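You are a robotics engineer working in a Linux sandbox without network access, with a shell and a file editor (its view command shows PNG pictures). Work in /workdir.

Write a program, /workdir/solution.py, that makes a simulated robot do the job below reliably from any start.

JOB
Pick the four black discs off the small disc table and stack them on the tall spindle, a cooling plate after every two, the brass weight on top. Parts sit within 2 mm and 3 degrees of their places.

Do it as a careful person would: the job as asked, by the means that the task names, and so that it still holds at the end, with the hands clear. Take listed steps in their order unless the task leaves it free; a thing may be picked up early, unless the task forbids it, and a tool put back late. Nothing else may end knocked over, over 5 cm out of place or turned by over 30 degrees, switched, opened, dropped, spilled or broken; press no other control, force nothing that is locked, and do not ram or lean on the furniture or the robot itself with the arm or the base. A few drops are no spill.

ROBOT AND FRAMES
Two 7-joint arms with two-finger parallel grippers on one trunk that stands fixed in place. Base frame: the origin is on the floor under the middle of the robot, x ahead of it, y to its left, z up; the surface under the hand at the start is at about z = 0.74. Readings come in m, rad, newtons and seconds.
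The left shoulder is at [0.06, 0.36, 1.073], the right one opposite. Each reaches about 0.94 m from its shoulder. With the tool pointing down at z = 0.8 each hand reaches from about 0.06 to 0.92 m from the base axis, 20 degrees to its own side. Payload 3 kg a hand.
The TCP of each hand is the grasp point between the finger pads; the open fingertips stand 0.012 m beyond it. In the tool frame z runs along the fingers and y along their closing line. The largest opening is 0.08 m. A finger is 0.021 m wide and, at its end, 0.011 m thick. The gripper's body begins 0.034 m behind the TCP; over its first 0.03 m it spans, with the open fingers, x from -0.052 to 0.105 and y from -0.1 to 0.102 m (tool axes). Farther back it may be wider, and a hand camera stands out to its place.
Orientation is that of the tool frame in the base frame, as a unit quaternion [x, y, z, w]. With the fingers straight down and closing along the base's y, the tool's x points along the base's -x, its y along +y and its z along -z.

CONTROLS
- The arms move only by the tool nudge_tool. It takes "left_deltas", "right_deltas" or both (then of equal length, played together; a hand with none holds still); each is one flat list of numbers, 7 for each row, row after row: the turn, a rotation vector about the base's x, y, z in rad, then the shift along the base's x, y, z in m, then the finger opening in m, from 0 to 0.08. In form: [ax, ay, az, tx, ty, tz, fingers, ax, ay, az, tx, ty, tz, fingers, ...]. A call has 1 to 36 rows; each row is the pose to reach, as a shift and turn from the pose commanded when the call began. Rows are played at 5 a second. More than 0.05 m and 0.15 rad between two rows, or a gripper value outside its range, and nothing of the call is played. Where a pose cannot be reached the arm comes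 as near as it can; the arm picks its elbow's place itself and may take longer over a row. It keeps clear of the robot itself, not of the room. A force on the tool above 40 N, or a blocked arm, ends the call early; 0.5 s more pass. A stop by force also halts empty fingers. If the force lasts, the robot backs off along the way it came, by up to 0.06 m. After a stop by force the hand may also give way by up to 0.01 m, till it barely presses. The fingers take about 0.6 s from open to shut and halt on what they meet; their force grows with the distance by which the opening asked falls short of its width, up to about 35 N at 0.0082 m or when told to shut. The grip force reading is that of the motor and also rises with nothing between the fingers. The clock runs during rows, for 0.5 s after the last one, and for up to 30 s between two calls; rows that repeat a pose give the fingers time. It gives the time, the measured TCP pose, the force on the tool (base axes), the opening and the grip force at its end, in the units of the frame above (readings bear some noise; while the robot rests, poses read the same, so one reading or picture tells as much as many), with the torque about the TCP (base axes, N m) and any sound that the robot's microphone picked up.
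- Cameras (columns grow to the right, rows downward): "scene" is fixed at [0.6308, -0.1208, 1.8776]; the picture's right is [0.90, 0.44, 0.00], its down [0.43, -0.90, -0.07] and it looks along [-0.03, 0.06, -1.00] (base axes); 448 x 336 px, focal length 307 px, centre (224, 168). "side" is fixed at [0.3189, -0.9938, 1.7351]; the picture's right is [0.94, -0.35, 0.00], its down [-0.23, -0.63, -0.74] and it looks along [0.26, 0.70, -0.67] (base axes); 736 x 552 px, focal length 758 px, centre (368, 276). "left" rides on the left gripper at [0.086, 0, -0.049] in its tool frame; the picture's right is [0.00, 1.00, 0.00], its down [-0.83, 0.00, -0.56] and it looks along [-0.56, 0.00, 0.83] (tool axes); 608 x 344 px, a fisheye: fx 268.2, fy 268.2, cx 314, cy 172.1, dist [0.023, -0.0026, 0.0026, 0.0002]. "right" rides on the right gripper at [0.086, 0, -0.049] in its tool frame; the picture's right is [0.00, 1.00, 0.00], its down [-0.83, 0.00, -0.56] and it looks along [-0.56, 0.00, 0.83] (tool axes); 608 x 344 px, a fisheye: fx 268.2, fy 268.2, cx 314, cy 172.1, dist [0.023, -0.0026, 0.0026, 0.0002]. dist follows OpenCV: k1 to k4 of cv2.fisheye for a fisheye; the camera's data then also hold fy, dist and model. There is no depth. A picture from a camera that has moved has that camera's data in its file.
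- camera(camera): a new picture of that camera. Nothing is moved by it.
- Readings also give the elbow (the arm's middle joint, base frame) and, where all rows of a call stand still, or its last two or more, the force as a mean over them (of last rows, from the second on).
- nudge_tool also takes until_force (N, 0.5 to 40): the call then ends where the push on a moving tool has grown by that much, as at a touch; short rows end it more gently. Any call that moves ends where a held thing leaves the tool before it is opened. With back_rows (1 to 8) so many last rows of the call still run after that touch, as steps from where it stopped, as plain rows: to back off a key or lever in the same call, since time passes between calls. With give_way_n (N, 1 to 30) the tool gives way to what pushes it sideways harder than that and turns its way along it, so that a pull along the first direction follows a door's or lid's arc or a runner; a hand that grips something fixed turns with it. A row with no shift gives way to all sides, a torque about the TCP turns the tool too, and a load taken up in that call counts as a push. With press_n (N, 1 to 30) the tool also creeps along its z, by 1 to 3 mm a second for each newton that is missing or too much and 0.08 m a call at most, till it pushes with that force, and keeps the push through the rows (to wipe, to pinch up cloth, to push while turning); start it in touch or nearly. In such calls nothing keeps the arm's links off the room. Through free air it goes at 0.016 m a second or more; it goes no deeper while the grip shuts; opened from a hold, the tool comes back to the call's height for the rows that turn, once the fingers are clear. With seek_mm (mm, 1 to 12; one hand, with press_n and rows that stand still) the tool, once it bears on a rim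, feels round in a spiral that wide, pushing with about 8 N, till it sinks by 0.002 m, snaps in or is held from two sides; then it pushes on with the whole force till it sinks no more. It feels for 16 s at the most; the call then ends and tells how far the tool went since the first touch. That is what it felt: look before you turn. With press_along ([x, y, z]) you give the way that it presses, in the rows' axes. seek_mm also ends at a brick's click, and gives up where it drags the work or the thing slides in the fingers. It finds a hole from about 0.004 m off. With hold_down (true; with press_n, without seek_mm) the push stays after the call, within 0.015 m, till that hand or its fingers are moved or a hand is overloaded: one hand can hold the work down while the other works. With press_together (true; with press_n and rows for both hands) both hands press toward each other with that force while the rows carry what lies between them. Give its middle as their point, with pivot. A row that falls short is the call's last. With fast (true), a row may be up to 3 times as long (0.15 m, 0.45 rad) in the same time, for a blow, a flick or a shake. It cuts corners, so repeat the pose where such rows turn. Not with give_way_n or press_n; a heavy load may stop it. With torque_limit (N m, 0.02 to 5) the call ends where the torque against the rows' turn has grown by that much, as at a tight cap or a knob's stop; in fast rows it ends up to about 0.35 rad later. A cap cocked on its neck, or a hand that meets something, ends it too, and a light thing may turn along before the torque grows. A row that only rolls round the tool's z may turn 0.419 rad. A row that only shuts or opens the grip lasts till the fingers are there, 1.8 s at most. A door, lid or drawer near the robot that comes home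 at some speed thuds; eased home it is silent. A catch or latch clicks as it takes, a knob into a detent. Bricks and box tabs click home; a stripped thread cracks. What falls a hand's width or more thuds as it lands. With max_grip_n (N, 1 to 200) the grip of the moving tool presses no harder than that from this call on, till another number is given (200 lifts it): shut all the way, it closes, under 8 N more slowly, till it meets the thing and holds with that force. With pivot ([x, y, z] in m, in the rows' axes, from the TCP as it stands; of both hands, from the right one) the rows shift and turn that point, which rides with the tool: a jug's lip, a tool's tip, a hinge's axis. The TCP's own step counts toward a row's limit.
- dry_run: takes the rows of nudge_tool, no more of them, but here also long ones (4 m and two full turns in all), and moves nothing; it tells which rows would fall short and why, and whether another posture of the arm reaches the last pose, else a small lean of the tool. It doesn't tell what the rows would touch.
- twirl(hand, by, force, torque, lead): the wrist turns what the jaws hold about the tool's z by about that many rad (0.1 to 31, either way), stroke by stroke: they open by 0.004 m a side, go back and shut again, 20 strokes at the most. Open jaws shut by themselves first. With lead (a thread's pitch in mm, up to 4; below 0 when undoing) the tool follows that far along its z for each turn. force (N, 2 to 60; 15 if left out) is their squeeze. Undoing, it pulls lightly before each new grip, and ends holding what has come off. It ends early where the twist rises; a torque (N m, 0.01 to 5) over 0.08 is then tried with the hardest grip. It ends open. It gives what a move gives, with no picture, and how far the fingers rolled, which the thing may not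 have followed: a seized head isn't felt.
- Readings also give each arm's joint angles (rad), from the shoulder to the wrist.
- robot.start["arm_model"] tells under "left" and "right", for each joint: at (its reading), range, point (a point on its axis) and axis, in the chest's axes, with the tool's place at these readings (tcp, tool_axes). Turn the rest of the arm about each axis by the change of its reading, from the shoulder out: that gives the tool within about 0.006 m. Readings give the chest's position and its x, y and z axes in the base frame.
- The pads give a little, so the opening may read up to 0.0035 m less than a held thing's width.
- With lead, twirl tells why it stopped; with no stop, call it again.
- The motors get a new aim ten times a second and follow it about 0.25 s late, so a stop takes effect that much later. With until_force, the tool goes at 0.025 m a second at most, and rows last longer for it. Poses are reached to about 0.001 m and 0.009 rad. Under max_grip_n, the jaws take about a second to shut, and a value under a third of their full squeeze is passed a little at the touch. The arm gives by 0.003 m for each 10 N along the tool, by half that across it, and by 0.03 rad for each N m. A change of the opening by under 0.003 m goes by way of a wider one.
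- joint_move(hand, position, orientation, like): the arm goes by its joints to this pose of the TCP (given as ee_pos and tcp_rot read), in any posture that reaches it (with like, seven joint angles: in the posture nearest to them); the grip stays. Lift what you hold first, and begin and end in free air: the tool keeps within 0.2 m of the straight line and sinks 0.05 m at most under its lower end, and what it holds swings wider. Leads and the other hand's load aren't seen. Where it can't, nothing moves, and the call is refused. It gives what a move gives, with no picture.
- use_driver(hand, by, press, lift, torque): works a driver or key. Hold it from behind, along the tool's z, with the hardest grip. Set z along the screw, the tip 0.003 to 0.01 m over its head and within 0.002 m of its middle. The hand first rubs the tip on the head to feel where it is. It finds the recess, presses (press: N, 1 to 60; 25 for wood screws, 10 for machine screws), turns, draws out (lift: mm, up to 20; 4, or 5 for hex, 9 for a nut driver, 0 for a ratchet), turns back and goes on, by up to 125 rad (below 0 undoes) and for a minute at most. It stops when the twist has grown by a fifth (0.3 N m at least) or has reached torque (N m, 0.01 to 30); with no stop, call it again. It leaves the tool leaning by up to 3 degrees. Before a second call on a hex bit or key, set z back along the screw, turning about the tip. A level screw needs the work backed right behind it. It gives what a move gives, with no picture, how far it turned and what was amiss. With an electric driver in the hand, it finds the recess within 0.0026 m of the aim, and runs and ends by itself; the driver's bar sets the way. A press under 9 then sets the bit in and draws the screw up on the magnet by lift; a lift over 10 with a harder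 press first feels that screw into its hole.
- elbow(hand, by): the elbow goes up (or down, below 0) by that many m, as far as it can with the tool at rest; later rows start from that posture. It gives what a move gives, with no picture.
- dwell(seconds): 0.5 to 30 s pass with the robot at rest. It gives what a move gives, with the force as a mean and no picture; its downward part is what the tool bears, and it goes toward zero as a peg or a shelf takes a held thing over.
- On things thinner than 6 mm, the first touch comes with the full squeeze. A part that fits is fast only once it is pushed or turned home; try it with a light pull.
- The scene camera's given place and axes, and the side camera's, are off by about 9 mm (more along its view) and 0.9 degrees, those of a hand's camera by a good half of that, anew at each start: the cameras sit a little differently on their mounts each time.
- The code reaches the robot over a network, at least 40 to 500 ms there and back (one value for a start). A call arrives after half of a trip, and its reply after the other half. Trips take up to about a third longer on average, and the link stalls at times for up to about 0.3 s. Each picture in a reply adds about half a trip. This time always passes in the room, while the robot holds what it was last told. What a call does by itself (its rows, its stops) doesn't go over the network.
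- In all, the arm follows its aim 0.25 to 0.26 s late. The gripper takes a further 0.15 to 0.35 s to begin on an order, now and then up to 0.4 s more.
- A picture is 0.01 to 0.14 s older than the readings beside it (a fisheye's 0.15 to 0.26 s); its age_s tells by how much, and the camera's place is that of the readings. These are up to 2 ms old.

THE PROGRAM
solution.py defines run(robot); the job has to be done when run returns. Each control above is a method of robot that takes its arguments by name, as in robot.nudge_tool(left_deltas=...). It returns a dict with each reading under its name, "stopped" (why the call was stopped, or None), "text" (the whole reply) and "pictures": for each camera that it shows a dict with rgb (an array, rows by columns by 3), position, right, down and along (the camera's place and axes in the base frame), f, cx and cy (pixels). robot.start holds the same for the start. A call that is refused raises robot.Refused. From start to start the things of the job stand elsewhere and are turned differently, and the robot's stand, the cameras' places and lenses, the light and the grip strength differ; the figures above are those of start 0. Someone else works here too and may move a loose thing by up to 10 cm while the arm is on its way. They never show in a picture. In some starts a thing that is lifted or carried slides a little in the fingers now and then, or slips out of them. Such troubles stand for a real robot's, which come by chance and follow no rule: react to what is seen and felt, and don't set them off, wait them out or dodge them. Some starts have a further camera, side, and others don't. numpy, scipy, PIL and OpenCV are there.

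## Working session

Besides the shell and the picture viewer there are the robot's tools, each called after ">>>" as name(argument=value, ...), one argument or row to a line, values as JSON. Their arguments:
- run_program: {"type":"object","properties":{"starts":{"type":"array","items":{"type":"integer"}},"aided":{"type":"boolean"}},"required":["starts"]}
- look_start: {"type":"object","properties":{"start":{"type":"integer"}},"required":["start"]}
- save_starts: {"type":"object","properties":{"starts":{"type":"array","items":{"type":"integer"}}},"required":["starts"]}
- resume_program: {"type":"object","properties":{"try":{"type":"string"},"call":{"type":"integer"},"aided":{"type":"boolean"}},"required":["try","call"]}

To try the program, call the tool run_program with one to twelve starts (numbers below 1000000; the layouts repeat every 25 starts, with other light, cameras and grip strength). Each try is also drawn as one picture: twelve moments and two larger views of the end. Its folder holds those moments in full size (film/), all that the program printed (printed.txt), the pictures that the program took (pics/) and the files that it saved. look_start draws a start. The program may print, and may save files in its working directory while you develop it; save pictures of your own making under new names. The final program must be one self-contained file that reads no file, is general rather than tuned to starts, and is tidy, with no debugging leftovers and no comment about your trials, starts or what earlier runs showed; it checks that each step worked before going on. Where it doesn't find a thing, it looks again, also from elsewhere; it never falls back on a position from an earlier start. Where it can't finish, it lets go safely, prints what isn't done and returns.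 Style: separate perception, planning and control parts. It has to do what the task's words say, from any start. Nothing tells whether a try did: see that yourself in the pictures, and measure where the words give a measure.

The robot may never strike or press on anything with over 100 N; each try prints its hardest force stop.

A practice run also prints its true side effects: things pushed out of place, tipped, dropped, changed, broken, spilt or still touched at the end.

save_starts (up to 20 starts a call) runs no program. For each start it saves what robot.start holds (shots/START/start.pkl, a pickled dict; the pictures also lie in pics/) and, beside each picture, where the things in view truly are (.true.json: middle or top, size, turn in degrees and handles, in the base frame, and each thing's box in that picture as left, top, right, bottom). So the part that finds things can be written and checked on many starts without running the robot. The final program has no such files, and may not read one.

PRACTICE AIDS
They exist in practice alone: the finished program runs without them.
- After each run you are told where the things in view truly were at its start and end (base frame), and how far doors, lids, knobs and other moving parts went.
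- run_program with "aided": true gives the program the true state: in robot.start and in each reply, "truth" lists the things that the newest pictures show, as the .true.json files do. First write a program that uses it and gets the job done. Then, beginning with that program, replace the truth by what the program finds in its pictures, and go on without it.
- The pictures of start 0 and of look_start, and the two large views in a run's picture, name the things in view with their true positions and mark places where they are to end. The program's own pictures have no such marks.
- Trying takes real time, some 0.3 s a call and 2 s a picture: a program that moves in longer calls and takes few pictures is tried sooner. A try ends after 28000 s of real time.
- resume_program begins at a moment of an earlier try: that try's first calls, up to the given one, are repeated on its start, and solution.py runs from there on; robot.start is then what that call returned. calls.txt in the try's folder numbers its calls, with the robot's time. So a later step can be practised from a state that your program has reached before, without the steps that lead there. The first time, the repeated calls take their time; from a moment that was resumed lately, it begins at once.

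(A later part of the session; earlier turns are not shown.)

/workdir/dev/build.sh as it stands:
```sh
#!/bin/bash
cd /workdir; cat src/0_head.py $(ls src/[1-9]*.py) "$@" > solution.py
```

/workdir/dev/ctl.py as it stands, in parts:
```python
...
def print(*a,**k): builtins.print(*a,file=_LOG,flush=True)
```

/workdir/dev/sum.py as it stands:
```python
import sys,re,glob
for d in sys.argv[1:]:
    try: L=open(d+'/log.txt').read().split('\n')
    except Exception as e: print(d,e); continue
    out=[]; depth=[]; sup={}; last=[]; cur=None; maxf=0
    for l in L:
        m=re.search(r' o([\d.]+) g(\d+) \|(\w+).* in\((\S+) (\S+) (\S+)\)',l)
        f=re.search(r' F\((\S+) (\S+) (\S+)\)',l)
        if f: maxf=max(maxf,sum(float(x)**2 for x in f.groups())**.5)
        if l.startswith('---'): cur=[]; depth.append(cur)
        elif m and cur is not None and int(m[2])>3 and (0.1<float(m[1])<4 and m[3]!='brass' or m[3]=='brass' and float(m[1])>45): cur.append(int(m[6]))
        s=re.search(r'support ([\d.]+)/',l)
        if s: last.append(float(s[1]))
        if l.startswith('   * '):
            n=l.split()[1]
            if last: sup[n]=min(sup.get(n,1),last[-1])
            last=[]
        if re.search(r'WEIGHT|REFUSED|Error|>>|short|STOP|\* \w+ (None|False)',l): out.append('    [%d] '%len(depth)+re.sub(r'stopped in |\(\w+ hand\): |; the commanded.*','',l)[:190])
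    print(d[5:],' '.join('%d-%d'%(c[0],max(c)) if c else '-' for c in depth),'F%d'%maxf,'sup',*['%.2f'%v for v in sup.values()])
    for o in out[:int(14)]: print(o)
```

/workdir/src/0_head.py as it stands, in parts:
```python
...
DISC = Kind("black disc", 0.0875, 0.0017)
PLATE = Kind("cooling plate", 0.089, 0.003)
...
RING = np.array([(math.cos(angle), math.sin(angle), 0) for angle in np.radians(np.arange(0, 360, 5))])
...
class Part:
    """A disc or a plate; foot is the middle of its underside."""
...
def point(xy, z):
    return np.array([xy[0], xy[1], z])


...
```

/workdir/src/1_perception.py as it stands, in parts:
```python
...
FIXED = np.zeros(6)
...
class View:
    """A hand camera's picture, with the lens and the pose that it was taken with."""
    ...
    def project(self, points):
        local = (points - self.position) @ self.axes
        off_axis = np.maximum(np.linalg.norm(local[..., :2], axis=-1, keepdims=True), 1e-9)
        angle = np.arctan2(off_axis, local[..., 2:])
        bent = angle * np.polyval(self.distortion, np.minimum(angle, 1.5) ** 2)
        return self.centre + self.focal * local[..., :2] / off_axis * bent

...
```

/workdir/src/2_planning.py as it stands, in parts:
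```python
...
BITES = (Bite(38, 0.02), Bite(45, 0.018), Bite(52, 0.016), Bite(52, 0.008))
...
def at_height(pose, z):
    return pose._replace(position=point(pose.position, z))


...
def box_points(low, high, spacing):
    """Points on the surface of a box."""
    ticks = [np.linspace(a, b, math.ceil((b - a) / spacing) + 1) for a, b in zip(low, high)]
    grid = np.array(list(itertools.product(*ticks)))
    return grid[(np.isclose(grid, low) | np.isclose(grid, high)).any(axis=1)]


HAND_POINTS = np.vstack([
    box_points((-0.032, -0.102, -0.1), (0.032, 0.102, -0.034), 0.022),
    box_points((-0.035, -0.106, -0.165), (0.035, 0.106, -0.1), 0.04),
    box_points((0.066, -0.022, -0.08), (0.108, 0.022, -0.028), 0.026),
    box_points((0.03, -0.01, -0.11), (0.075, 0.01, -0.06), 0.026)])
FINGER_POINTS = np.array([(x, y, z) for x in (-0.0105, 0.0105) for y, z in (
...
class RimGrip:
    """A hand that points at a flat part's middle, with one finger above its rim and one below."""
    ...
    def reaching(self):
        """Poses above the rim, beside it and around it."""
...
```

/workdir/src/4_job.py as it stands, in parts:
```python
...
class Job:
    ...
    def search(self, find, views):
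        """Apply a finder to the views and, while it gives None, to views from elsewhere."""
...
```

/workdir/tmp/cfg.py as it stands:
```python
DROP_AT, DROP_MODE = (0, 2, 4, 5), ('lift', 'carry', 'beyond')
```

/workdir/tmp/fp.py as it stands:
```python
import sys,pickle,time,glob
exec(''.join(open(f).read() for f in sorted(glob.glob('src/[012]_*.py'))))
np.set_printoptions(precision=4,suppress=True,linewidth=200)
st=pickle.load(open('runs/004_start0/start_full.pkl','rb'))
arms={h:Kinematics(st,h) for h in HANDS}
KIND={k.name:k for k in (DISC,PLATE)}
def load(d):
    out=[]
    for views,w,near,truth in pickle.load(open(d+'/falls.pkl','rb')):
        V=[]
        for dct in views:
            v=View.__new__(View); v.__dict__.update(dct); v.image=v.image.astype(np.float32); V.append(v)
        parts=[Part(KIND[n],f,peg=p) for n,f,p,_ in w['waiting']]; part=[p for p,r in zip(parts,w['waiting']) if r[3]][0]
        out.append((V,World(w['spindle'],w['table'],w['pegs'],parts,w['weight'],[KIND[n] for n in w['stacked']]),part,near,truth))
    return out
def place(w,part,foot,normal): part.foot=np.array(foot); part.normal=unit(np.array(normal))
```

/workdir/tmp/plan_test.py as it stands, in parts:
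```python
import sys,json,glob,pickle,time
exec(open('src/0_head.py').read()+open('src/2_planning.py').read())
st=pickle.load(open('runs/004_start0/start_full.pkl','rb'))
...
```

View /workdir/tmp/z.png

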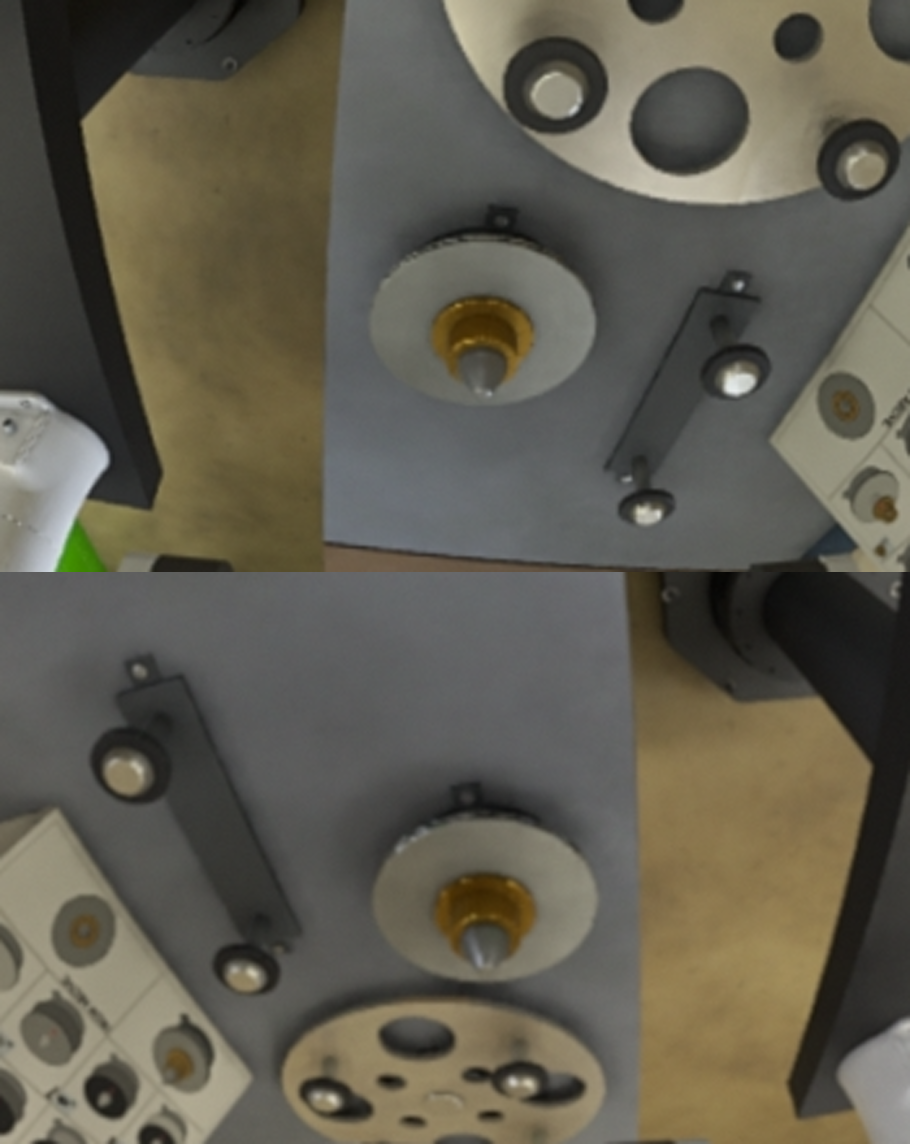

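```bash
cd /workdir && dev/build.sh dev/harness.py dev/spy_run.py
```

```text
(no output)
```

>>> run_program(
  starts=[63,67,24,57,50,72,74,76],
  aided=true,
)

```text
start 63: the program ran to its end; ended at 273 s after 142 calls; force stops 0; side effects: none; picture: runs/035_start63/film.png
truly, at the start (base frame, m): black disc middle [0.529, 0.334, 0.813], turned -90.0 degrees; black disc middle [0.529, 0.127, 0.813], turned -90.0 degrees; small cooling plate middle [0.736, -0.08, 0.813], turned -90.0 degrees; black disc middle [0.736, 0.334, 0.813], turned -90.0 degrees; black disc middle [0.736, 0.127, 0.813], turned -90.0 degrees; small cooling plate middle [0.736, -0.29, 0.813], turned -90.0 degrees; brass ring weight middle [0.663, -0.186, 0.757], turned 155.0 degrees
truly, at the end (base frame, m): black disc middle [0.528, -0.095, 0.776], turned -87.0 degrees; black disc middle [0.528, -0.094, 0.775], turned -108.0 degrees; small cooling plate middle [0.528, -0.095, 0.784], turned -74.0 degrees; black disc middle [0.528, -0.095, 0.781], turned -98.0 degrees; black disc middle [0.528, -0.095, 0.782], turned -114.0 degrees; small cooling plate middle [0.528, -0.095, 0.778], turned -63.0 degrees; brass ring weight middle [0.528, -0.095, 0.803], turned 156.0 degrees
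Done: four discs, two cooling plates and the brass weight are on the spindle.

start 67: the program ran to its end; ended at 263 s after 137 calls; force stops 0; side effects: none; picture: runs/035_start67/film.png
truly, at the start (base frame, m): black disc middle [0.529, 0.384, 0.813], turned -90.0 degrees; black disc middle [0.529, 0.177, 0.813], turned -90.0 degrees; small cooling plate middle [0.736, -0.03, 0.813], turned -90.0 degrees; black disc middle [0.736, 0.384, 0.813], turned -90.0 degrees; black disc middle [0.736, 0.177, 0.813], turned -90.0 degrees; small cooling plate middle [0.736, -0.24, 0.813], turned -90.0 degrees; brass ring weight middle [0.616, -0.198, 0.757], turned 168.0 degrees
truly, at the end (base frame, m): black disc middle [0.528, -0.045, 0.776], turned -90.0 degrees; black disc middle [0.528, -0.045, 0.775], turned -116.0 degrees; small cooling plate middle [0.528, -0.045, 0.784], turned -75.0 degrees; black disc middle [0.528, -0.045, 0.781], turned -89.0 degrees; black disc middle [0.528, -0.045, 0.782], turned -115.0 degrees; small cooling plate middle [0.528, -0.045, 0.778], turned -64.0 degrees; brass ring weight middle [0.527, -0.045, 0.803], turned 169.0 degrees
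Done: four discs, two cooling plates and the brass weight are on the spindle.

start 24: the program ran to its end; ended at 304 s after 138 calls; force stops 0; side effects: none; picture: runs/035_start24/film.png
truly, at the start (base frame, m): black disc middle [0.529, 0.434, 0.813], turned -90.0 degrees; black disc middle [0.529, 0.227, 0.813], turned -90.0 degrees; small cooling plate middle [0.736, 0.02, 0.813], turned -90.0 degrees; black disc middle [0.736, 0.434, 0.813], turned -90.0 degrees; black disc middle [0.736, 0.227, 0.813], turned -90.0 degrees; small cooling plate middle [0.736, -0.19, 0.813], turned -90.0 degrees; brass ring weight middle [0.49, -0.151, 0.757], turned -57.0 degrees
truly, at the end (base frame, m): black disc middle [0.528, 0.005, 0.776], turned -100.0 degrees; black disc middle [0.528, 0.006, 0.775], turned -118.0 degrees; small cooling plate middle [0.528, 0.005, 0.784], turned -156.0 degrees; black disc middle [0.528, 0.006, 0.781], turned -89.0 degrees; black disc middle [0.528, 0.005, 0.782], turned -120.0 degrees; small cooling plate middle [0.528, 0.005, 0.778], turned -91.0 degrees; brass ring weight middle [0.528, 0.005, 0.803], turned -57.0 degrees
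Done: four discs, two cooling plates and the brass weight are on the spindle.

start 57: the program ran to its end; ended at 258 s after 138 calls; force stops 0; side effects: none; picture: runs/035_start57/film.png
truly, at the start (base frame, m): black disc middle [0.529, 0.383, 0.813], turned -90.0 degrees; black disc middle [0.529, 0.176, 0.813], turned -90.0 degrees; small cooling plate middle [0.736, -0.03, 0.813], turned -90.0 degrees; black disc middle [0.736, 0.383, 0.813], turned -90.0 degrees; black disc middle [0.736, 0.176, 0.813], turned -90.0 degrees; small cooling plate middle [0.736, -0.24, 0.813], turned -90.0 degrees; brass ring weight middle [0.603, 0.046, 0.757], turned 31.0 degrees
truly, at the end (base frame, m): black disc middle [0.528, -0.045, 0.776], turned -90.0 degrees; black disc middle [0.528, -0.045, 0.775], turned -115.0 degrees; small cooling plate middle [0.528, -0.045, 0.784], turned -64.0 degrees; black disc middle [0.528, -0.045, 0.781], turned -90.0 degrees; black disc middle [0.528, -0.045, 0.782], turned -96.0 degrees; small cooling plate middle [0.528, -0.045, 0.778], turned -64.0 degrees; brass ring weight middle [0.528, -0.045, 0.803], turned 32.0 degrees
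Done: four discs, two cooling plates and the brass weight are on the spindle.

start 50: the program ran to its end; ended at 287 s after 146 calls; force stops 0; side effects: none; picture: runs/035_start50/film.png
truly, at the start (base frame, m): black disc middle [0.579, 0.284, 0.813], turned -90.0 degrees; black disc middle [0.579, 0.077, 0.813], turned -90.0 degrees; small cooling plate middle [0.786, -0.13, 0.813], turned -90.0 degrees; black disc middle [0.786, 0.284, 0.813], turned -90.0 degrees; black disc middle [0.786, 0.077, 0.813], turned -90.0 degrees; small cooling plate middle [0.786, -0.34, 0.813], turned -90.0 degrees; brass ring weight middle [0.66, -0.035, 0.757], turned -172.0 degrees
truly, at the end (base frame, m): black disc middle [0.578, -0.145, 0.776], turned -110.0 degrees; black disc middle [0.578, -0.145, 0.775], turned -108.0 degrees; small cooling plate middle [0.578, -0.145, 0.784], turned -64.0 degrees; black disc middle [0.578, -0.145, 0.781], turned -97.0 degrees; black disc middle [0.578, -0.145, 0.782], turned -88.0 degrees; small cooling plate middle [0.578, -0.145, 0.778], turned -63.0 degrees; brass ring weight middle [0.578, -0.145, 0.803], turned -171.0 degrees
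Done: four discs, two cooling plates and the brass weight are on the spindle.

start 72: the program ran to its end; ended at 251 s after 138 calls; force stops 0; side effects: none; picture: runs/035_start72/film.png
truly, at the start (base frame, m): black disc middle [0.579, 0.384, 0.813], turned -90.0 degrees; black disc middle [0.579, 0.177, 0.813], turned -90.0 degrees; small cooling plate middle [0.786, -0.03, 0.813], turned -90.0 degrees; black disc middle [0.786, 0.384, 0.813], turned -90.0 degrees; black disc middle [0.786, 0.177, 0.813], turned -90.0 degrees; small cooling plate middle [0.786, -0.24, 0.813], turned -90.0 degrees; brass ring weight middle [0.657, -0.233, 0.757], turned -160.0 degrees
truly, at the end (base frame, m): black disc middle [0.578, -0.045, 0.776], turned -101.0 degrees; black disc middle [0.578, -0.045, 0.775], turned -109.0 degrees; small cooling plate middle [0.578, -0.044, 0.784], turned -63.0 degrees; black disc middle [0.578, -0.045, 0.781], turned -99.0 degrees; black disc middle [0.578, -0.045, 0.782], turned -114.0 degrees; small cooling plate middle [0.578, -0.045, 0.778], turned -66.0 degrees; brass ring weight middle [0.578, -0.045, 0.803], turned -161.0 degrees
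Done: four discs, two cooling plates and the brass weight are on the spindle.

start 74: the program ran to its end; ended at 249 s after 137 calls; force stops 0; side effects: none; picture: runs/035_start74/film.png
truly, at the start (base frame, m): black disc middle [0.529, 0.434, 0.813], turned -90.0 degrees; black disc middle [0.529, 0.227, 0.813], turned -90.0 degrees; small cooling plate middle [0.736, 0.02, 0.813], turned -90.0 degrees; black disc middle [0.736, 0.434, 0.813], turned -90.0 degrees; black disc middle [0.736, 0.227, 0.813], turned -90.0 degrees; small cooling plate middle [0.736, -0.19, 0.813], turned -90.0 degrees; brass ring weight middle [0.49, -0.151, 0.757], turned -57.0 degrees
truly, at the end (base frame, m): black disc middle [0.528, 0.005, 0.776], turned -100.0 degrees; black disc middle [0.528, 0.005, 0.775], turned -118.0 degrees; small cooling plate middle [0.528, 0.005, 0.784], turned -118.0 degrees; black disc middle [0.528, 0.005, 0.781], turned -89.0 degrees; black disc middle [0.528, 0.005, 0.782], turned -116.0 degrees; small cooling plate middle [0.528, 0.005, 0.778], turned -96.0 degrees; brass ring weight middle [0.528, 0.005, 0.803], turned -56.0 degrees
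Done: four discs, two cooling plates and the brass weight are on the spindle.

start 76: the program ran to its end; ended at 270 s after 137 calls; force stops 0; side effects: none; picture: runs/035_start76/film.png
truly, at the start (base frame, m): black disc middle [0.629, 0.383, 0.813], turned -90.0 degrees; black disc middle [0.629, 0.176, 0.813], turned -90.0 degrees; small cooling plate middle [0.836, -0.03, 0.813], turned -90.0 degrees; black disc middle [0.836, 0.383, 0.813], turned -90.0 degrees; black disc middle [0.836, 0.176, 0.813], turned -90.0 degrees; small cooling plate middle [0.836, -0.24, 0.813], turned -90.0 degrees; brass ring weight middle [0.745, -0.178, 0.757], turned 58.0 degrees
truly, at the end (base frame, m): black disc middle [0.628, -0.045, 0.776], turned -99.0 degrees; black disc middle [0.628, -0.045, 0.775], turned -107.0 degrees; small cooling plate middle [0.628, -0.045, 0.784], turned -82.0 degrees; black disc middle [0.628, -0.045, 0.781], turned -88.0 degrees; black disc middle [0.628, -0.045, 0.782], turned -111.0 degrees; small cooling plate middle [0.628, -0.045, 0.778], turned -64.0 degrees; brass ring weight middle [0.628, -0.045, 0.803], turned 57.0 degrees
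Done: four discs, two cooling plates and the brass weight are on the spindle.
```

```bash
cd /workdir && cp tmp/clean_v2.py solution.py; python3 dev/sum.py runs/035_* | grep -v "row 1 the force on the tool changed"; python3 dev/lifts.py runs/035_*
```

```text
035_start24 64-64 65-65 74-76 66-67 63-66 61-62 10-11 F14 sup 0.72 0.67 0.88 0.87 0.86
    [1] 24 ln t48 (0.489 0.185 0.847) p24 F(2 4 8) o2.4 g26 |black (0.531 0.228 0.824) t21 in(-1 4 64) STOP row 4 the held thing left the tool
035_start50 57-57 60-61 65-65 65-68 85-86 - 58-59 9-10 F16 sup 0.78 0.79 0.85 0.95 0.86 0.81
    [6] 107 rn t199 (0.748 -0.220 0.819) p38 F(-1 -1 0) o44.1 g0 |small (0.786 -0.130 0.813) t0 in(-1 55 80) STOP row 3 the force on the tool changed by as much as was asked
035_start57 65-65 64-64 58-59 62-62 55-57 57-58 13-13 F18 sup 0.73 0.64 0.83 0.89 0.87
    [1] 24 ln t40 (0.486 0.141 0.848) p24 F(4 3 8) o1.9 g34 |black (0.533 0.179 0.823) t22 in(-2 2 65) STOP row 4 the held thing left the tool
035_start63 56-56 58-59 66-66 64-64 72-73 75-75 13-13 F13 sup 0.77 0.53 0.85 0.91 0.86
    [2]    * find_held_part None 0.3s
    [5] 95 ln t182 (0.691 0.092 0.842) p37 F(2 3 7) o9.4 g23 |black (0.744 0.133 0.819) t19 in(0 22 67) STOP row 4 the held thing left the tool
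    [6] 113 rn t217 (0.694 -0.044 0.839) p39 F(3 -3 7) o14.1 g23 |small (0.745 -0.089 0.819) t17 in(-2 28 66) STOP row 4 the held thing left the tool
035_start67 58-58 62-64 67-69 65-67 68-69 69-71 9-10 F16 sup 0.76 0.75 0.81 0.85 0.85
035_start72 62-63 69-70 75-77 56-57 69-69 65-70 11-12 F17 sup 0.79 0.69 0.91 0.91 0.88
    [2] 41 ln t68 (0.544 0.431 0.846) p25 F(3 -4 7) o2.0 g32 |black (0.583 0.379 0.822) t21 in(0 -5 69) STOP row 4 the held thing left the tool
035_start74 57-57 61-61 68-69 63-64 58-59 66-66 11-11 F13 sup 0.78 0.69 0.87 0.90 0.87
035_start76 63-63 56-57 69-69 - 68-68 71-71 13-14 F23 sup 0.78 0.62 0.77 0.88 0.86
035_start24  G26 dl  -27> -23 g26! |dl  -26> -22 g26  |Pr  -21> -15 g25  |dl  -27> -22 g26  |dl  -23> -24 g22  |Pl  -27> -28 g26 
035_start50  G32 dl  -28> -30 g31  |dl  -32> -28 g31  |Pr  -24> -24 g31  |dl  -22> -22 g31  |dl  -22>  -2 g30  |Pr  -27> -31 g31 
035_start57  G36 dl  -28> -22 g34! |dl  -24> -24 g35  |Pr  -30> -31 g35  |dl  -24> -26 g35  |dl  -29> -32 g35  |Pr  -29> -32 g35 
035_start63  G24 dl  -28> -32 g23  |dl  -27> -30 g23  |Pr  -26> -23 g23  |dl  -25> -24 g22  |dl  -21> -16 g23! |Pr  -23> -14 g23!
035_start67  G29 dl  -27> -30 g28  |dl  -25> -26 g28  |Pr  -22> -22 g28  |dl  -24> -22 g28  |dl  -19> -20 g28  |Pr  -20> -20 g28 
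035_start72  G33 dl  -25> -26 g32  |dl  -21> -18 g32! |Pr  -23> -14 g32  |dl  -28> -32 g32  |dl  -22> -18 g32  |Pr  -25> -24 g32 
035_start74  G23 dl  -28> -30 g22  |dl  -25> -26 g22  |Pr  -23> -21 g23  |dl  -25> -24 g22  |dl  -27> -30 g22  |Pl  -25> -23 g22 
035_start76  G39 dl  -25> -24 g39  |dl  -29> -32 g39  |Pr  -21> -20 g39  |dl  -28>DROP g 0  |dl  -22> -20 g39  |Pr  -20> -18 g39 
```

```bash
cd /workdir && grep -h -A3 "^--- cooling plate right \[ 0.[78][38].. *-0.[01]" runs/03[45]_*/log.txt runs/028_*/log.txt | grep -E "^---|STOP" | cut -c1-120 | sort | uniq -c | sort -k9 | head -40; awk '/^---/{n++} n==6' runs/035_start50/log.txt | head -4 | cut -c1-300; ls runs/035_start50/film; grep -n -E "^(10[5-9])" runs/035_start50/calls.txt | cut -c1-200
```

```text
      1 --- cooling plate right [ 0.8367 -0.03    0.812 ] 1 (38, 0.02) 67 55
      1 --- cooling plate right [ 0.7858 -0.13    0.812 ] 1 (38, 0.02) 68 37
      1 --- cooling plate right [ 0.736 -0.19   0.812] -1 (45, 0.018) -18 -18
      1 --- cooling plate right [ 0.735  -0.1893  0.812 ] 1 (38, 0.02) -12 -18
      1 --- cooling plate right [ 0.7843 -0.1301  0.812 ] 1 (38, 0.02) 50 79
      1 --- cooling plate right [ 0.7867 -0.1312  0.812 ] 1 (38, 0.02) 56 43
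      1 --- cooling plate right [ 0.788  -0.1296  0.812 ] 1 (38, 0.02) 56 79
      1 --- cooling plate right [ 0.7358 -0.1299  0.812 ] 1 (38, 0.02) 63 81
      1 --- cooling plate right [ 0.7355 -0.0289  0.812 ] 1 (38, 0.02) 64 90
      1 --- cooling plate right [ 0.7355 -0.0293  0.812 ] 1 (38, 0.02) 64 90
      1 --- cooling plate right [ 0.7364 -0.1801  0.812 ] 1 (38, 0.02) 65 81
      1 --- cooling plate right [ 0.735  -0.1783  0.812 ] 1 (38, 0.02) 65 82
      1 --- cooling plate right [ 0.7368 -0.0803  0.812 ] 1 (38, 0.02) 66 86
      1 --- cooling plate right [ 0.8362 -0.0304  0.812 ] 1 (38, 0.02) 67 79
      1 --- cooling plate right [ 0.8357 -0.0304  0.812 ] 1 (38, 0.02) 67 85
      1 --- cooling plate right [ 0.7864 -0.1283  0.812 ] 1 (38, 0.02) 68 79
      1 --- cooling plate right [ 0.7355 -0.1899  0.812 ] 1 (38, 0.022) -12 -18
      1 --- cooling plate right [ 0.8348 -0.1823  0.812 ] 1 (38, 0.022) 63 60
      1 --- cooling plate right [ 0.7361 -0.0283  0.812 ] 1 (38, 0.022) 64 60
      1 --- cooling plate right [ 0.7859 -0.1292  0.812 ] 1 (38, 0.022) 68 79
      1 --- cooling plate right [ 0.7866 -0.1304  0.812 ] 1 (38, 0.022) 68 79
      1 --- cooling plate right [ 0.7851 -0.0293  0.812 ] 1 (45, 0.018) 63 87
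      1 --- cooling plate right [ 0.7363 -0.0783  0.812 ] 1 (52, 0.008) -39 -26
      1 --- cooling plate right [ 0.7351 -0.0308  0.812 ] 1 (52, 0.008) -42 -22
      1 --- cooling plate right [ 0.7352 -0.0307  0.812 ] 1 (52, 0.016) -36 -22
      1 --- cooling plate right [ 0.7358 -0.0787  0.812 ] 1 (52, 0.016) -39 -26
      1 --- cooling plate right [ 0.836 -0.031  0.812] 1 (52, 0.016) -39 -27
      1 107 rn t193 (0.749 -0.220 0.817) p38 F(-0 -0 -2) o46.1 g0 |small (0.786 -0.130 0.813) t0 in(0 57 79) STOP stopped in row
      1 107 rn t199 (0.748 -0.220 0.819) p38 F(-1 -1 0) o44.1 g0 |small (0.786 -0.130 0.813) t0 in(-1 55 80) STOP stopped in row
      1 107 rn t204 (0.747 -0.221 0.814) p38 F(-3 -0 1) o44.3 g0 |small (0.786 -0.130 0.813) t0 in(-1 60 78) STOP stopped in row
--- cooling plate right [ 0.7864 -0.1283  0.812 ] 1 (38, 0.02) 68 79
106 rn t196 (0.750 -0.220 0.867) p38 F(-1 -2 -0) o44.1 g0 |small (0.786 -0.130 0.813) t0 in(0 17 110)
107 rn t199 (0.748 -0.220 0.819) p38 F(-1 -1 0) o44.1 g0 |small (0.786 -0.130 0.813) t0 in(-1 55 80) STOP stopped in row 3 (right hand): the force on the tool changed by as much as was asked; the commanded pose now l
108 rn t205 (0.744 -0.221 0.949) p38 F(-0 -1 -0) o44.1 g0
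00_0s.png
01_17s.png
02_35s.png
03_53s.png
04_75s.png
05_94s.png
06_125s.png
07_150s.png
08_180s.png
09_216s.png
10_256s.png
11_287s.png
105:105 194.1 s dry_run
106:106 195.5 s nudge_tool
107:107 198.7 s nudge_tool
108:108 204.8 s nudge_tool
109:109 208.6 s nudge_tool
```

```bash
cd /workdir && cat > tmp/t7.py <<'EOF'
exec(open('tmp/fp.py').read())
for foot,h,z in (([0.786,-0.130],68,0.817),([0.786,-0.130],68,None),([0.836,-0.030],67,None),([0.736,-0.08],66,None)):
    part=Part(PLATE,point(foot,0.812),peg=np.array(foot)); g=RimGrip(part,1,h+0.3,BITES[0])
    _,b,a=g.reaching()
    for pose in ([at_height(b,z)] if z else [b,a]):
        pts=point(np.array(foot)+(0,-0.21),0.812)+0.034*RING
        loc=(pts-pose.position)@pose.axes
        i=loc[:,0].argmax(); print(foot,h,pose.position.round(3),loc[i].round(4), (loc[i-6],loc[i+6-72]))
EOF
python3 tmp/t7.py; python3 - <<'EOF'
import cv2
im=cv2.imread('/workdir/runs/035_start50/film/09_216s.png'); print(im.shape)
EOF
grep -h "^---" runs/035_start50/log.txt
```

```text
[0.786, -0.13] 68 [ 0.75  -0.221  0.817] [-0.0437 -0.0644 -0.0743] (array([-0.0477, -0.0539, -0.0608]), array([-0.0487, -0.0748, -0.0876]))
[0.786, -0.13] 68 [ 0.75  -0.221  0.813] [-0.0437 -0.0613 -0.0768] (array([-0.0477, -0.0507, -0.0633]), array([-0.0487, -0.0717, -0.09  ]))
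[0.786, -0.13] 68 [ 0.764 -0.185  0.813] [-0.0437 -0.0848 -0.1069] (array([-0.0477, -0.0743, -0.0934]), array([-0.0487, -0.0952, -0.1202]))
[0.836, -0.03] 67 [ 0.798 -0.12   0.813] [-0.0471 -0.059  -0.0738] (array([-0.0523, -0.0486, -0.0606]), array([-0.0509, -0.0695, -0.0873]))
[0.836, -0.03] 67 [ 0.813 -0.085  0.813] [-0.0471 -0.0825 -0.1039] (array([-0.0523, -0.0722, -0.0907]), array([-0.0509, -0.0931, -0.1174]))
[0.736, -0.08] 66 [ 0.697 -0.17   0.813] [-0.0504 -0.0585 -0.0731] (array([-0.0554, -0.0481, -0.0598]), array([-0.0546, -0.069 , -0.0866]))
[0.736, -0.08] 66 [ 0.712 -0.135  0.813] [-0.0504 -0.082  -0.1032] (array([-0.0554, -0.0716, -0.0899]), array([-0.0546, -0.0925, -0.1167]))
(400, 640, 3)
--- black disc left [0.5799 0.0791 0.812 ] 1 (38, 0.02) 28 12
--- black disc left [0.5804 0.2858 0.812 ] 1 (38, 0.02) 30 12
--- cooling plate right [ 0.786  -0.3382  0.812 ] 1 (38, 0.02) 58 79
--- black disc left [0.7875 0.2856 0.812 ] -1 (38, 0.02) -62 -64
--- black disc left [0.7871 0.0785 0.812 ] -1 (52, 0.016) -65 -64
--- cooling plate right [ 0.7864 -0.1283  0.812 ] 1 (38, 0.02) 68 79
--- cooling plate right [ 0.788  -0.1296  0.812 ] 1 (38, 0.02) 56 79
--- brass weight right [ 0.6628 -0.0354  0.768 ] [ 0. -0. -1.] [ 0.  1. -0.]
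```

```bash
cd /workdir && ls runs/035_start50/pics | tr '\n' ' ' | cut -c1-1500; grep -n -E "cam |^---" runs/035_start50/log.txt | sed -n 9,40p | tr '\n' ';' | cut -c1-900
```

```text
000_left.json 000_left.png 000_right.json 000_right.png 000_scene.json 000_scene.png 000_side.json 000_side.png 002_left.json 002_left.png 004_left.json 004_left.png 007_left.json 007_left.png 009_left.json 009_left.png 011_right.json 011_right.png 014_right.json 014_right.png 016_right.json 016_right.png 019_right.json 019_right.png 033_right.json 033_right.png 036_right.json 036_right.png 043_left.json 043_left.png 044_right.json 044_right.png 055_right.json 055_right.png 058_right.json 058_right.png 065_left.json 065_left.png 066_right.json 066_right.png 077_left.json 077_left.png 080_left.json 080_left.png 086_left.json 086_left.png 087_right.json 087_right.png 098_right.json 098_right.png 101_right.json 101_right.png 107_left.json 107_left.png 108_right.json 108_right.png 118_right.json 118_right.png 121_right.json 121_right.png 127_left.json 127_left.png 128_right.json 128_right.png 138_left.json 138_left.png 139_right.json 139_right.png 149_left.json 149_left.png 152_left.json 152_left.png 158_left.json 158_left.png 159_right.json 159_right.png 163_right.json 163_right.png 169_right.json 169_right.png 178_left.json 178_left.png 179_right.json 179_right.png 
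24:--- black disc left [0.5799 0.0791 0.812 ] 1 (38, 0.02) 28 12;30:26 cam right;35:29 cam right;42:34 cam left;43:35 cam right;52:--- black disc left [0.5804 0.2858 0.812 ] 1 (38, 0.02) 30 12;58:43 cam right;63:46 cam right;70:51 cam left;71:52 cam right;80:--- cooling plate right [ 0.786  -0.3382  0.812 ] 1 (38, 0.02) 58 79;86:60 cam left;91:63 cam left;98:68 cam left;99:69 cam right;108:--- black disc left [0.7875 0.2856 0.812 ] -1 (38, 0.02) -62 -64;114:77 cam right;119:80 cam right;126:85 cam left;127:86 cam right;136:--- black disc left [0.7871 0.0785 0.812 ] -1 (52, 0.016) -65 -64;142:94 cam right;147:97 cam right;154:102 cam left;155:103 cam right;164:--- cooling plate right [ 0.7864 -0.1283  0.812 ] 1 (38, 0.02) 68 79;170:111 cam left;171:112 cam right;178:--- cooling plate right [ 0.788  -0.1296  0.812 ] 1 (38, 0.02) 56 79;184:120 cam left;189:123 cam left;196:128 cam left;
```

```bash
cd /workdir && python3 -c "
import cv2,numpy as np
P='runs/035_start50/pics/'
im=[cv2.resize(cv2.imread(P+f+'.png')[0:260,120:500],None,fx=1.7,fy=1.7,interpolation=cv2.INTER_CUBIC) for f in ('036_right','101_right','080_left','152_left')]
cv2.imwrite('tmp/z.png',np.vstack([np.hstack(im[:2]),np.hstack(im[2:])]))"
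```

```text
(no output)
```

View /workdir/tmp/z.png

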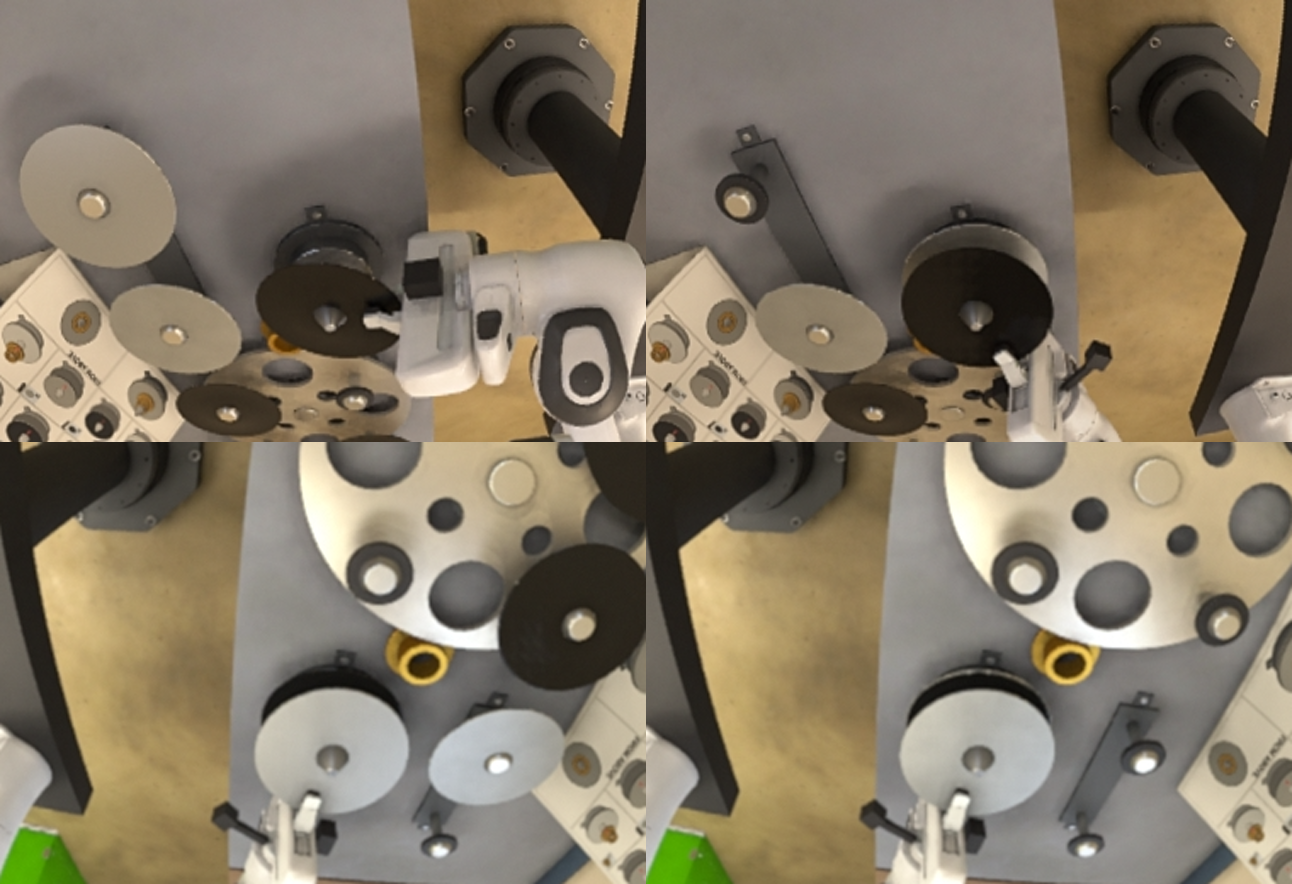

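```bash
cd /workdir && grep -E "^(28|29|62|63|96|97) " runs/035_start50/log.txt | cut -c1-90; cat > tmp/t8.py <<'EOF'
exec(open('tmp/fp.py').read())
import json,re
P='runs/035_start50/'
L=open(P+'log.txt').read().split('\n')
def view(f):
    j=json.load(open(P+'pics/'+f+'.json')); j['rgb']=cv2.imread(P+'pics/'+f+'.png'); return View('x',j,FIXED),j['rgb']
out=[]
for f,n,side,h in (('036_right',28,1,11.8),('080_left',62,1,79),('101_right',79,-1,-64)):
    v,im=view(f); l=[x for x in L if x.startswith('%d '%n)][0]; pos=np.array(re.search(r'\((\S+) (\S+) (\S+)\)',l).groups(),float)
    axes=RimGrip(Part(DISC,np.zeros(3)),side,h).pose(11.5,0,0,0,1,0).axes
    k=6; c=v.project(pos+axes@(0,0,-0.07)); x0,y0=int(c[0])-50,max(int(c[1])-60,0)
    big=cv2.resize(im[y0:y0+110,x0:x0+100],None,fx=k,fy=k,interpolation=cv2.INTER_CUBIC)
    for lo,hi,col in (((-0.032,-0.102,-0.1),(0.032,0.102,-0.034),(0,255,0)),((-0.052,-0.075,-0.085),(-0.032,-0.035,-0.045),(0,0,255))):
        C=list(itertools.product(*zip(lo,hi)))
        for a,b in itertools.combinations(C,2):
            if sum(np.array(a)!=b)==1:
                p=(v.project(pos+np.linspace(a,b,8)@axes.T)-(x0,y0)+0.5)*k
                cv2.polylines(big,[p.astype(np.int32)],False,col,1)
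    out.append(cv2.copyMakeBorder(big,0,660-big.shape[0],0,600-big.shape[1],cv2.BORDER_CONSTANT))
cv2.imwrite('tmp/z.png',np.hstack(out))
EOF
python3 tmp/t8.py
```

```text
28 ln t45 (0.524 -0.153 0.842) p12 F(2 -1 0) o1.1 g31 |black (0.578 -0.144 0.830) t12 in(-
29 cam right
62 rn t110 (0.562 -0.205 0.838) p12 F(1 3 -2) o3.0 g31 |small (0.578 -0.145 0.826) t12 in(
63 cam left
96 ln t178 (0.543 -0.069 0.840) p12 F(1 0 0) o1.0 g32 |black (0.578 -0.145 0.823) t12 in(2
97 cam right
```

View /workdir/tmp/z.png

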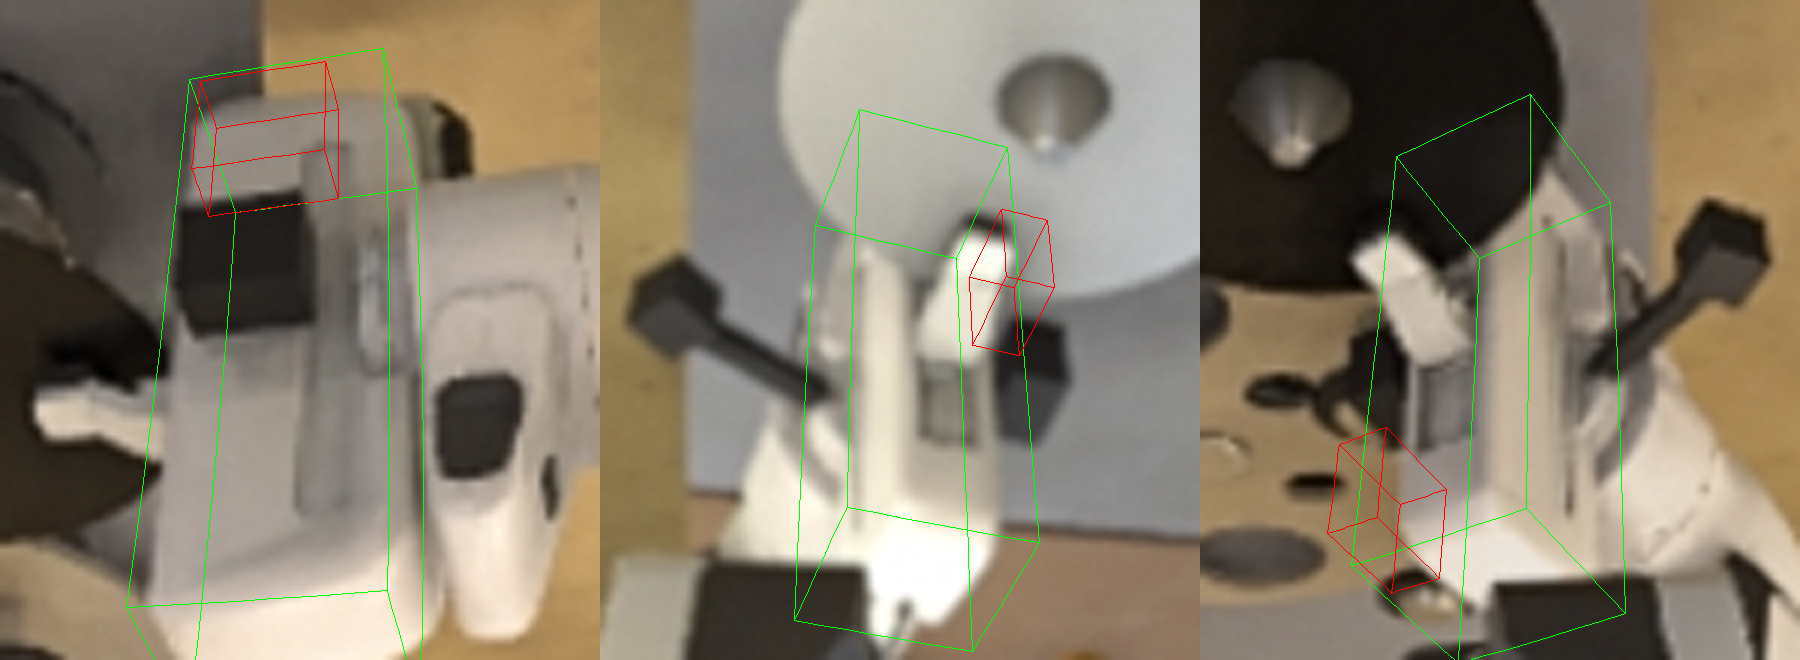

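```bash
cd /workdir && python3 - <<'EOF'
p='src/2_planning.py'; s=open(p).read()
s=s.replace('''    box_points((-0.032, -0.102, -0.1), (0.032, 0.102, -0.034), 0.022),
''','''    box_points((-0.032, -0.102, -0.1), (0.032, 0.102, -0.034), 0.022),
    box_points((-0.044, -0.066, -0.085), (-0.044, 0.066, -0.034), 0.022),
    box_points((-0.052, -0.022, -0.085), (-0.052, 0.022, -0.034), 0.022),
''')
open(p,'w').write(s)
EOF
(OMP_NUM_THREADS=1 python3 tmp/plan_test.py $(seq 0 12) > tmp/pa.txt 2>&1 &  OMP_NUM_THREADS=1 python3 tmp/plan_test.py $(seq 13 24) > tmp/pb.txt 2>&1; wait); cat tmp/pa.txt tmp/pb.txt | sed -E 's/p38_20 //g; s/ c[0-9]\/5//g' | cut -c1-220
```

```text
0 8s Bl+1 27>11 m0.7|Al+1 29>11 m0.4|Fr+1 57>78 m0.6|Cl-1 -61>-64 m0.3|Dl-1 p52_16 -65>-64 m0.4|Er+1 61>78 m0.6|Wr 90 c9 [ 47. -17.   3.]
1 10s Bl+1 38>20 m0.8|Al-1 -53>-61 m0.5|Fr+1 64>84 m0.8|Cl-1 -60>-61 m0.5|Dl+1 p52_16 42>20 m0.8|Er+1 p52_16 -38>-27 m0.5|Wr 0 c13 [0. 0. 3.]
2 8s Bl+1 24>8 m0.6|Al+1 28>8 m0.2|Fr+1 57>98 m0.7|Cl-1 -62>-61 m0.2|Dl+1 p52_16 33>8 m1.0|Er+1 62>98 m0.7|Wr 20 c15 [0. 0. 3.]
3 8s Bl+1 25>11 m0.7|Al+1 31>11 m0.6|Fr+1 53>60 m0.6|Cl-1 -65>-64 m0.4|Dl+1 p52_16 32>11 m0.6|Er+1 63>60 m0.6|Wr 0 c15 [0. 0. 3.]
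4 8s Bl+1 40>15 m0.6|Al-1 -59>-60 m0.3|Fr+1 66>89 m0.6|Cl-1 -59>-60 m0.3|Dl+1 p52_16 40>15 m0.8|Er+1 64>89 m0.6|Wr 0 c15 [0. 0. 3.]
5 10s Bl+1 38>20 m0.8|Al-1 -53>-61 m0.5|Fr+1 76>85 m0.7|Cl-1 -60>-61 m0.5|Dl+1 p52_16 42>20 m0.8|Er+1 61>85 m0.7|Wr 0 c16 [0. 0. 3.]
6 9s Bl+1 38>20 m0.8|Al-1 -53>-61 m0.5|Fr+1 64>55 m0.5|Cl-1 -60>-61 m0.5|Dl+1 p52_16 42>20 m0.8|Er+1 61>55 m0.5|Wr 0 c15 [0. 0. 3.]
7 8s Bl+1 40>15 m0.6|Al-1 -58>-60 m0.3|Fr+1 66>90 m0.6|Cl-1 -59>-60 m0.3|Dl+1 p52_16 22>15 m0.8|Er+1 64>90 m0.6|Wl -120 c15 [35.  0. 18.]
8 9s Bl+1 24>8 m0.6|Al+1 28>8 m0.2|Fr+1 57>80 m0.5|Cl-1 -62>-61 m0.2|Dl-1 p52_16 -66>-61 m0.2|Er+1 62>80 m0.5|Wr 80 c9 [19. -7. 18.]
9 9s Bl+1 29>11 m0.5|Al-1 -65>-64 m0.3|Fr+1 61>85 m0.6|Cl-1 -58>-64 m0.3|Dl+1 p52_16 37>11 m0.9|Er+1 60>85 m0.6|Wr 0 c16 [0. 0. 3.]
10 8s Bl+1 20>6 m0.7|Al-1 28>6 m0.3|Fr+1 53>81 m0.5|Cl-1 -66>-63 m0.2|Dl+1 p52_16 29>6 m0.9|Er+1 64>81 m0.5|Wr 0 c16 [0. 0. 3.]
11 8s Bl+1 27>11 m0.7|Al+1 29>11 m0.4|Fr+1 57>78 m0.6|Cl-1 -61>-64 m0.3|Dl+1 p52_16 34>11 m0.8|Er+1 49>78 m0.6|Wr 0 c13 [0. 0. 3.]
12 10s Bl+1 38>20 m0.8|Al-1 -53>-61 m0.5|Fr+1 64>79 m0.8|Cl-1 -60>-61 m0.5|Dl+1 p52_16 42>20 m0.8|Er+1 61>79 m0.7|Wr 0 c16 [0. 0. 3.]
13 9s Bl+1 29>11 m0.5|Al-1 -65>-64 m0.3|Fr+1 61>85 m0.6|Cl-1 -58>-64 m0.3|Dl+1 p52_16 37>11 m0.9|Er+1 p52_16 -39>-26 m0.6|Wr 80 c15 [0. 0. 3.]
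14 10s Bl+1 38>20 m0.8|Al-1 -53>-61 m0.5|Fr+1 64>85 m0.8|Cl-1 -60>-61 m0.5|Dl+1 p52_16 42>20 m0.8|Er+1 61>85 m0.7|Wr 0 c16 [0. 0. 3.]
15 8s Bl+1 20>6 m0.7|Al-1 28>6 m0.3|Fr+1 59>81 m0.5|Cl-1 -66>-63 m0.2|Dl+1 p52_16 29>6 m0.9|Er+1 64>81 m0.5|Wr 0 c16 [0. 0. 3.]
16 7s Bl+1 27>11 m0.7|Al+1 29>11 m0.4|Fr-1 -18>-33 m0.3|Cl-1 -61>-64 m0.3|Dl+1 p52_16 34>11 m0.8|Er+1 61>36 m0.2|Wr 20 c15 [0. 0. 3.]
17 9s Bl+1 40>15 m0.6|Al-1 -58>-60 m0.3|Fr+1 66>90 m0.6|Cl-1 -59>-60 m0.3|Dl+1 p52_16 40>15 m0.8|Er+1 p52_16 -35>-21 m0.6|Wr 0 c15 [0. 0. 3.]
18 9s Bl+1 29>11 m0.5|Al-1 -65>-64 m0.3|Fr+1 61>61 m0.3|Cl-1 -58>-64 m0.3|Dl+1 p52_16 37>11 m0.9|Er+1 60>61 m0.3|Wr 0 c16 [0. 0. 3.]
19 9s Bl+1 24>8 m0.6|Al+1 28>8 m0.2|Fr+1 57>68 m0.4|Cl-1 -62>-61 m0.2|Dl+1 p52_16 33>8 m1.0|Er+1 62>74 m0.4|Wr 0 c15 [0. 0. 3.]
20 8s Bl+1 40>15 m0.6|Al-1 -58>-60 m0.3|Fr+1 66>54 m0.3|Cl-1 -59>-60 m0.3|Dl+1 p52_16 40>15 m0.8|Er+1 64>60 m0.3|Wr 0 c15 [0. 0. 3.]
21 9s Bl+1 29>11 m0.5|Al-1 -65>-64 m0.3|Fr+1 61>67 m0.4|Cl-1 -58>-64 m0.3|Dl+1 p52_16 37>11 m0.9|Er+1 60>67 m0.4|Wr 0 c15 [0. 0. 3.]
22 10s Bl+1 36>17 m0.6|Al-1 -53>-64 m0.5|Fr+1 65>87 m0.8|Cl-1 -60>-64 m0.5|Dl+1 p52_16 41>17 m0.9|Er+1 p45_18 62>87 m0.8|Wr 0 c16 [0. 0. 3.]
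23 8s Bl+1 20>6 m0.7|Al-1 28>6 m0.3|Fr+1 53>81 m0.5|Cl-1 -66>-63 m0.2|Dl+1 p52_16 29>6 m0.9|Er+1 64>81 m0.5|Wr -60 c10 [0. 0. 3.]
24 8s Bl+1 46>18 m0.5|Al-1 -52>-63 m0.3|Fr-1 p45_18 -17>-17 m0.6|Cl-1 -61>-63 m0.4|Dl+1 p52_16 44>18 m0.7|El+1 47>18 m0.7|Wr 0 c14 [0. 0. 3.]
```

```bash
cd /workdir && awk '/^---/{n++} n==2' runs/035_start63/log.txt | cut -c1-140 | head -26; grep -h -B1 "find_held_part" runs/03[45]_*/log.txt | grep -o "support [0-9.]*" | sort | head -12 | tr '\n' ' '
```

```text
--- black disc left [0.5301 0.3357 0.812 ] -1 (38, 0.02) -65 -64
38 ln t66 (0.488 0.420 0.870) p38 F(0 -1 0) o44.1 g0 |black (0.529 0.334 0.813) t0 in(-1 -14 110)
39 ln t70 (0.506 0.387 0.814) p38 F(-0 0 1) o44.1 g0 |black (0.529 0.334 0.813) t0 in(2 -35 46)
40 ln t72 (0.506 0.386 0.817) p36 F(-0 -2 9) o22.8 g23 |black (0.530 0.333 0.815) t5 in(0 -33 48)
41 ln t75 (0.504 0.391 0.949) p0 F(-0 0 0) o1.2 g23 |black (0.528 0.338 0.950) t0 in(1 -1 58)
42 ln t79 (0.497 -0.033 0.872) p6 F(-0 0 -1) o1.2 g23 |black (0.522 -0.085 0.866) t6 in(1 0 58)
43 cam right
     fit [ 0.523  -0.0813  0.8653] support 0.53/0.55
   * find_held_part None 0.3s
44 rj t81 (0.337 -0.319 1.146) p79 F(-1 -1 0) o79.9 g0
45 cam right
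     fit [ 0.523  -0.0826  0.8645] support 0.75/0.55
   * find_held_part [ 0.523  -0.0824  0.8652] 0.3s
46 ln t83 (0.502 -0.044 0.871) p6 F(-0 0 -0) o1.2 g23 |black (0.528 -0.096 0.864) t6 in(-0 0 59)
47 ln t85 (0.504 -0.043 0.837) p12 F(-1 -1 -1) o1.2 g23 |black (0.528 -0.095 0.824) t12 in(1 0 58)
48 cam right
     fit [ 0.5264 -0.0943  0.8234] support 0.90/0.55
   * find_held_part [ 0.5259 -0.0946  0.8243] 0.3s
49 ln t87 (0.504 -0.043 0.837) p12 F(-1 1 -0) o12.4 g0 |black (0.528 -0.095 0.823) t12 in(1 1 59)
50 ln t90 (0.490 -0.011 0.784) p54 F(-0 -0 -0) o23.2 g0 |black (0.528 -0.094 0.775) t0 in(2 -68 61)
51 ln t92 (0.478 0.014 1.028) p50 F(0 -1 -0) o23.2 g0
52 lj t96 (0.477 0.198 1.147) p79 F(-0 -0 -0) o23.2 g0
53 rj t98 (0.479 -0.383 1.148) p79 F(-0 1 -0) o79.9 g0
54 cam left
55 cam right
     fit [ 0.5282 -0.0938  0.7736] support 0.85/0.70
support 0.53 support 0.61 support 0.61 support 0.62 support 0.64 support 0.67 support 0.68 support 0.69 support 0.69 support 0.74 support 0.74 support 0.74 
```

```bash
cd /workdir && dev/build.sh && cp solution.py tmp/clean_v2.py && echo "DROP_AT, DROP_MODE = (1, 5), ('lift', 'lift', 'carry')" > tmp/cfg.py && dev/build.sh dev/harness.py dev/spy_run.py dev/drop.py tmp/cfg.py
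```

```text
(no output)
```

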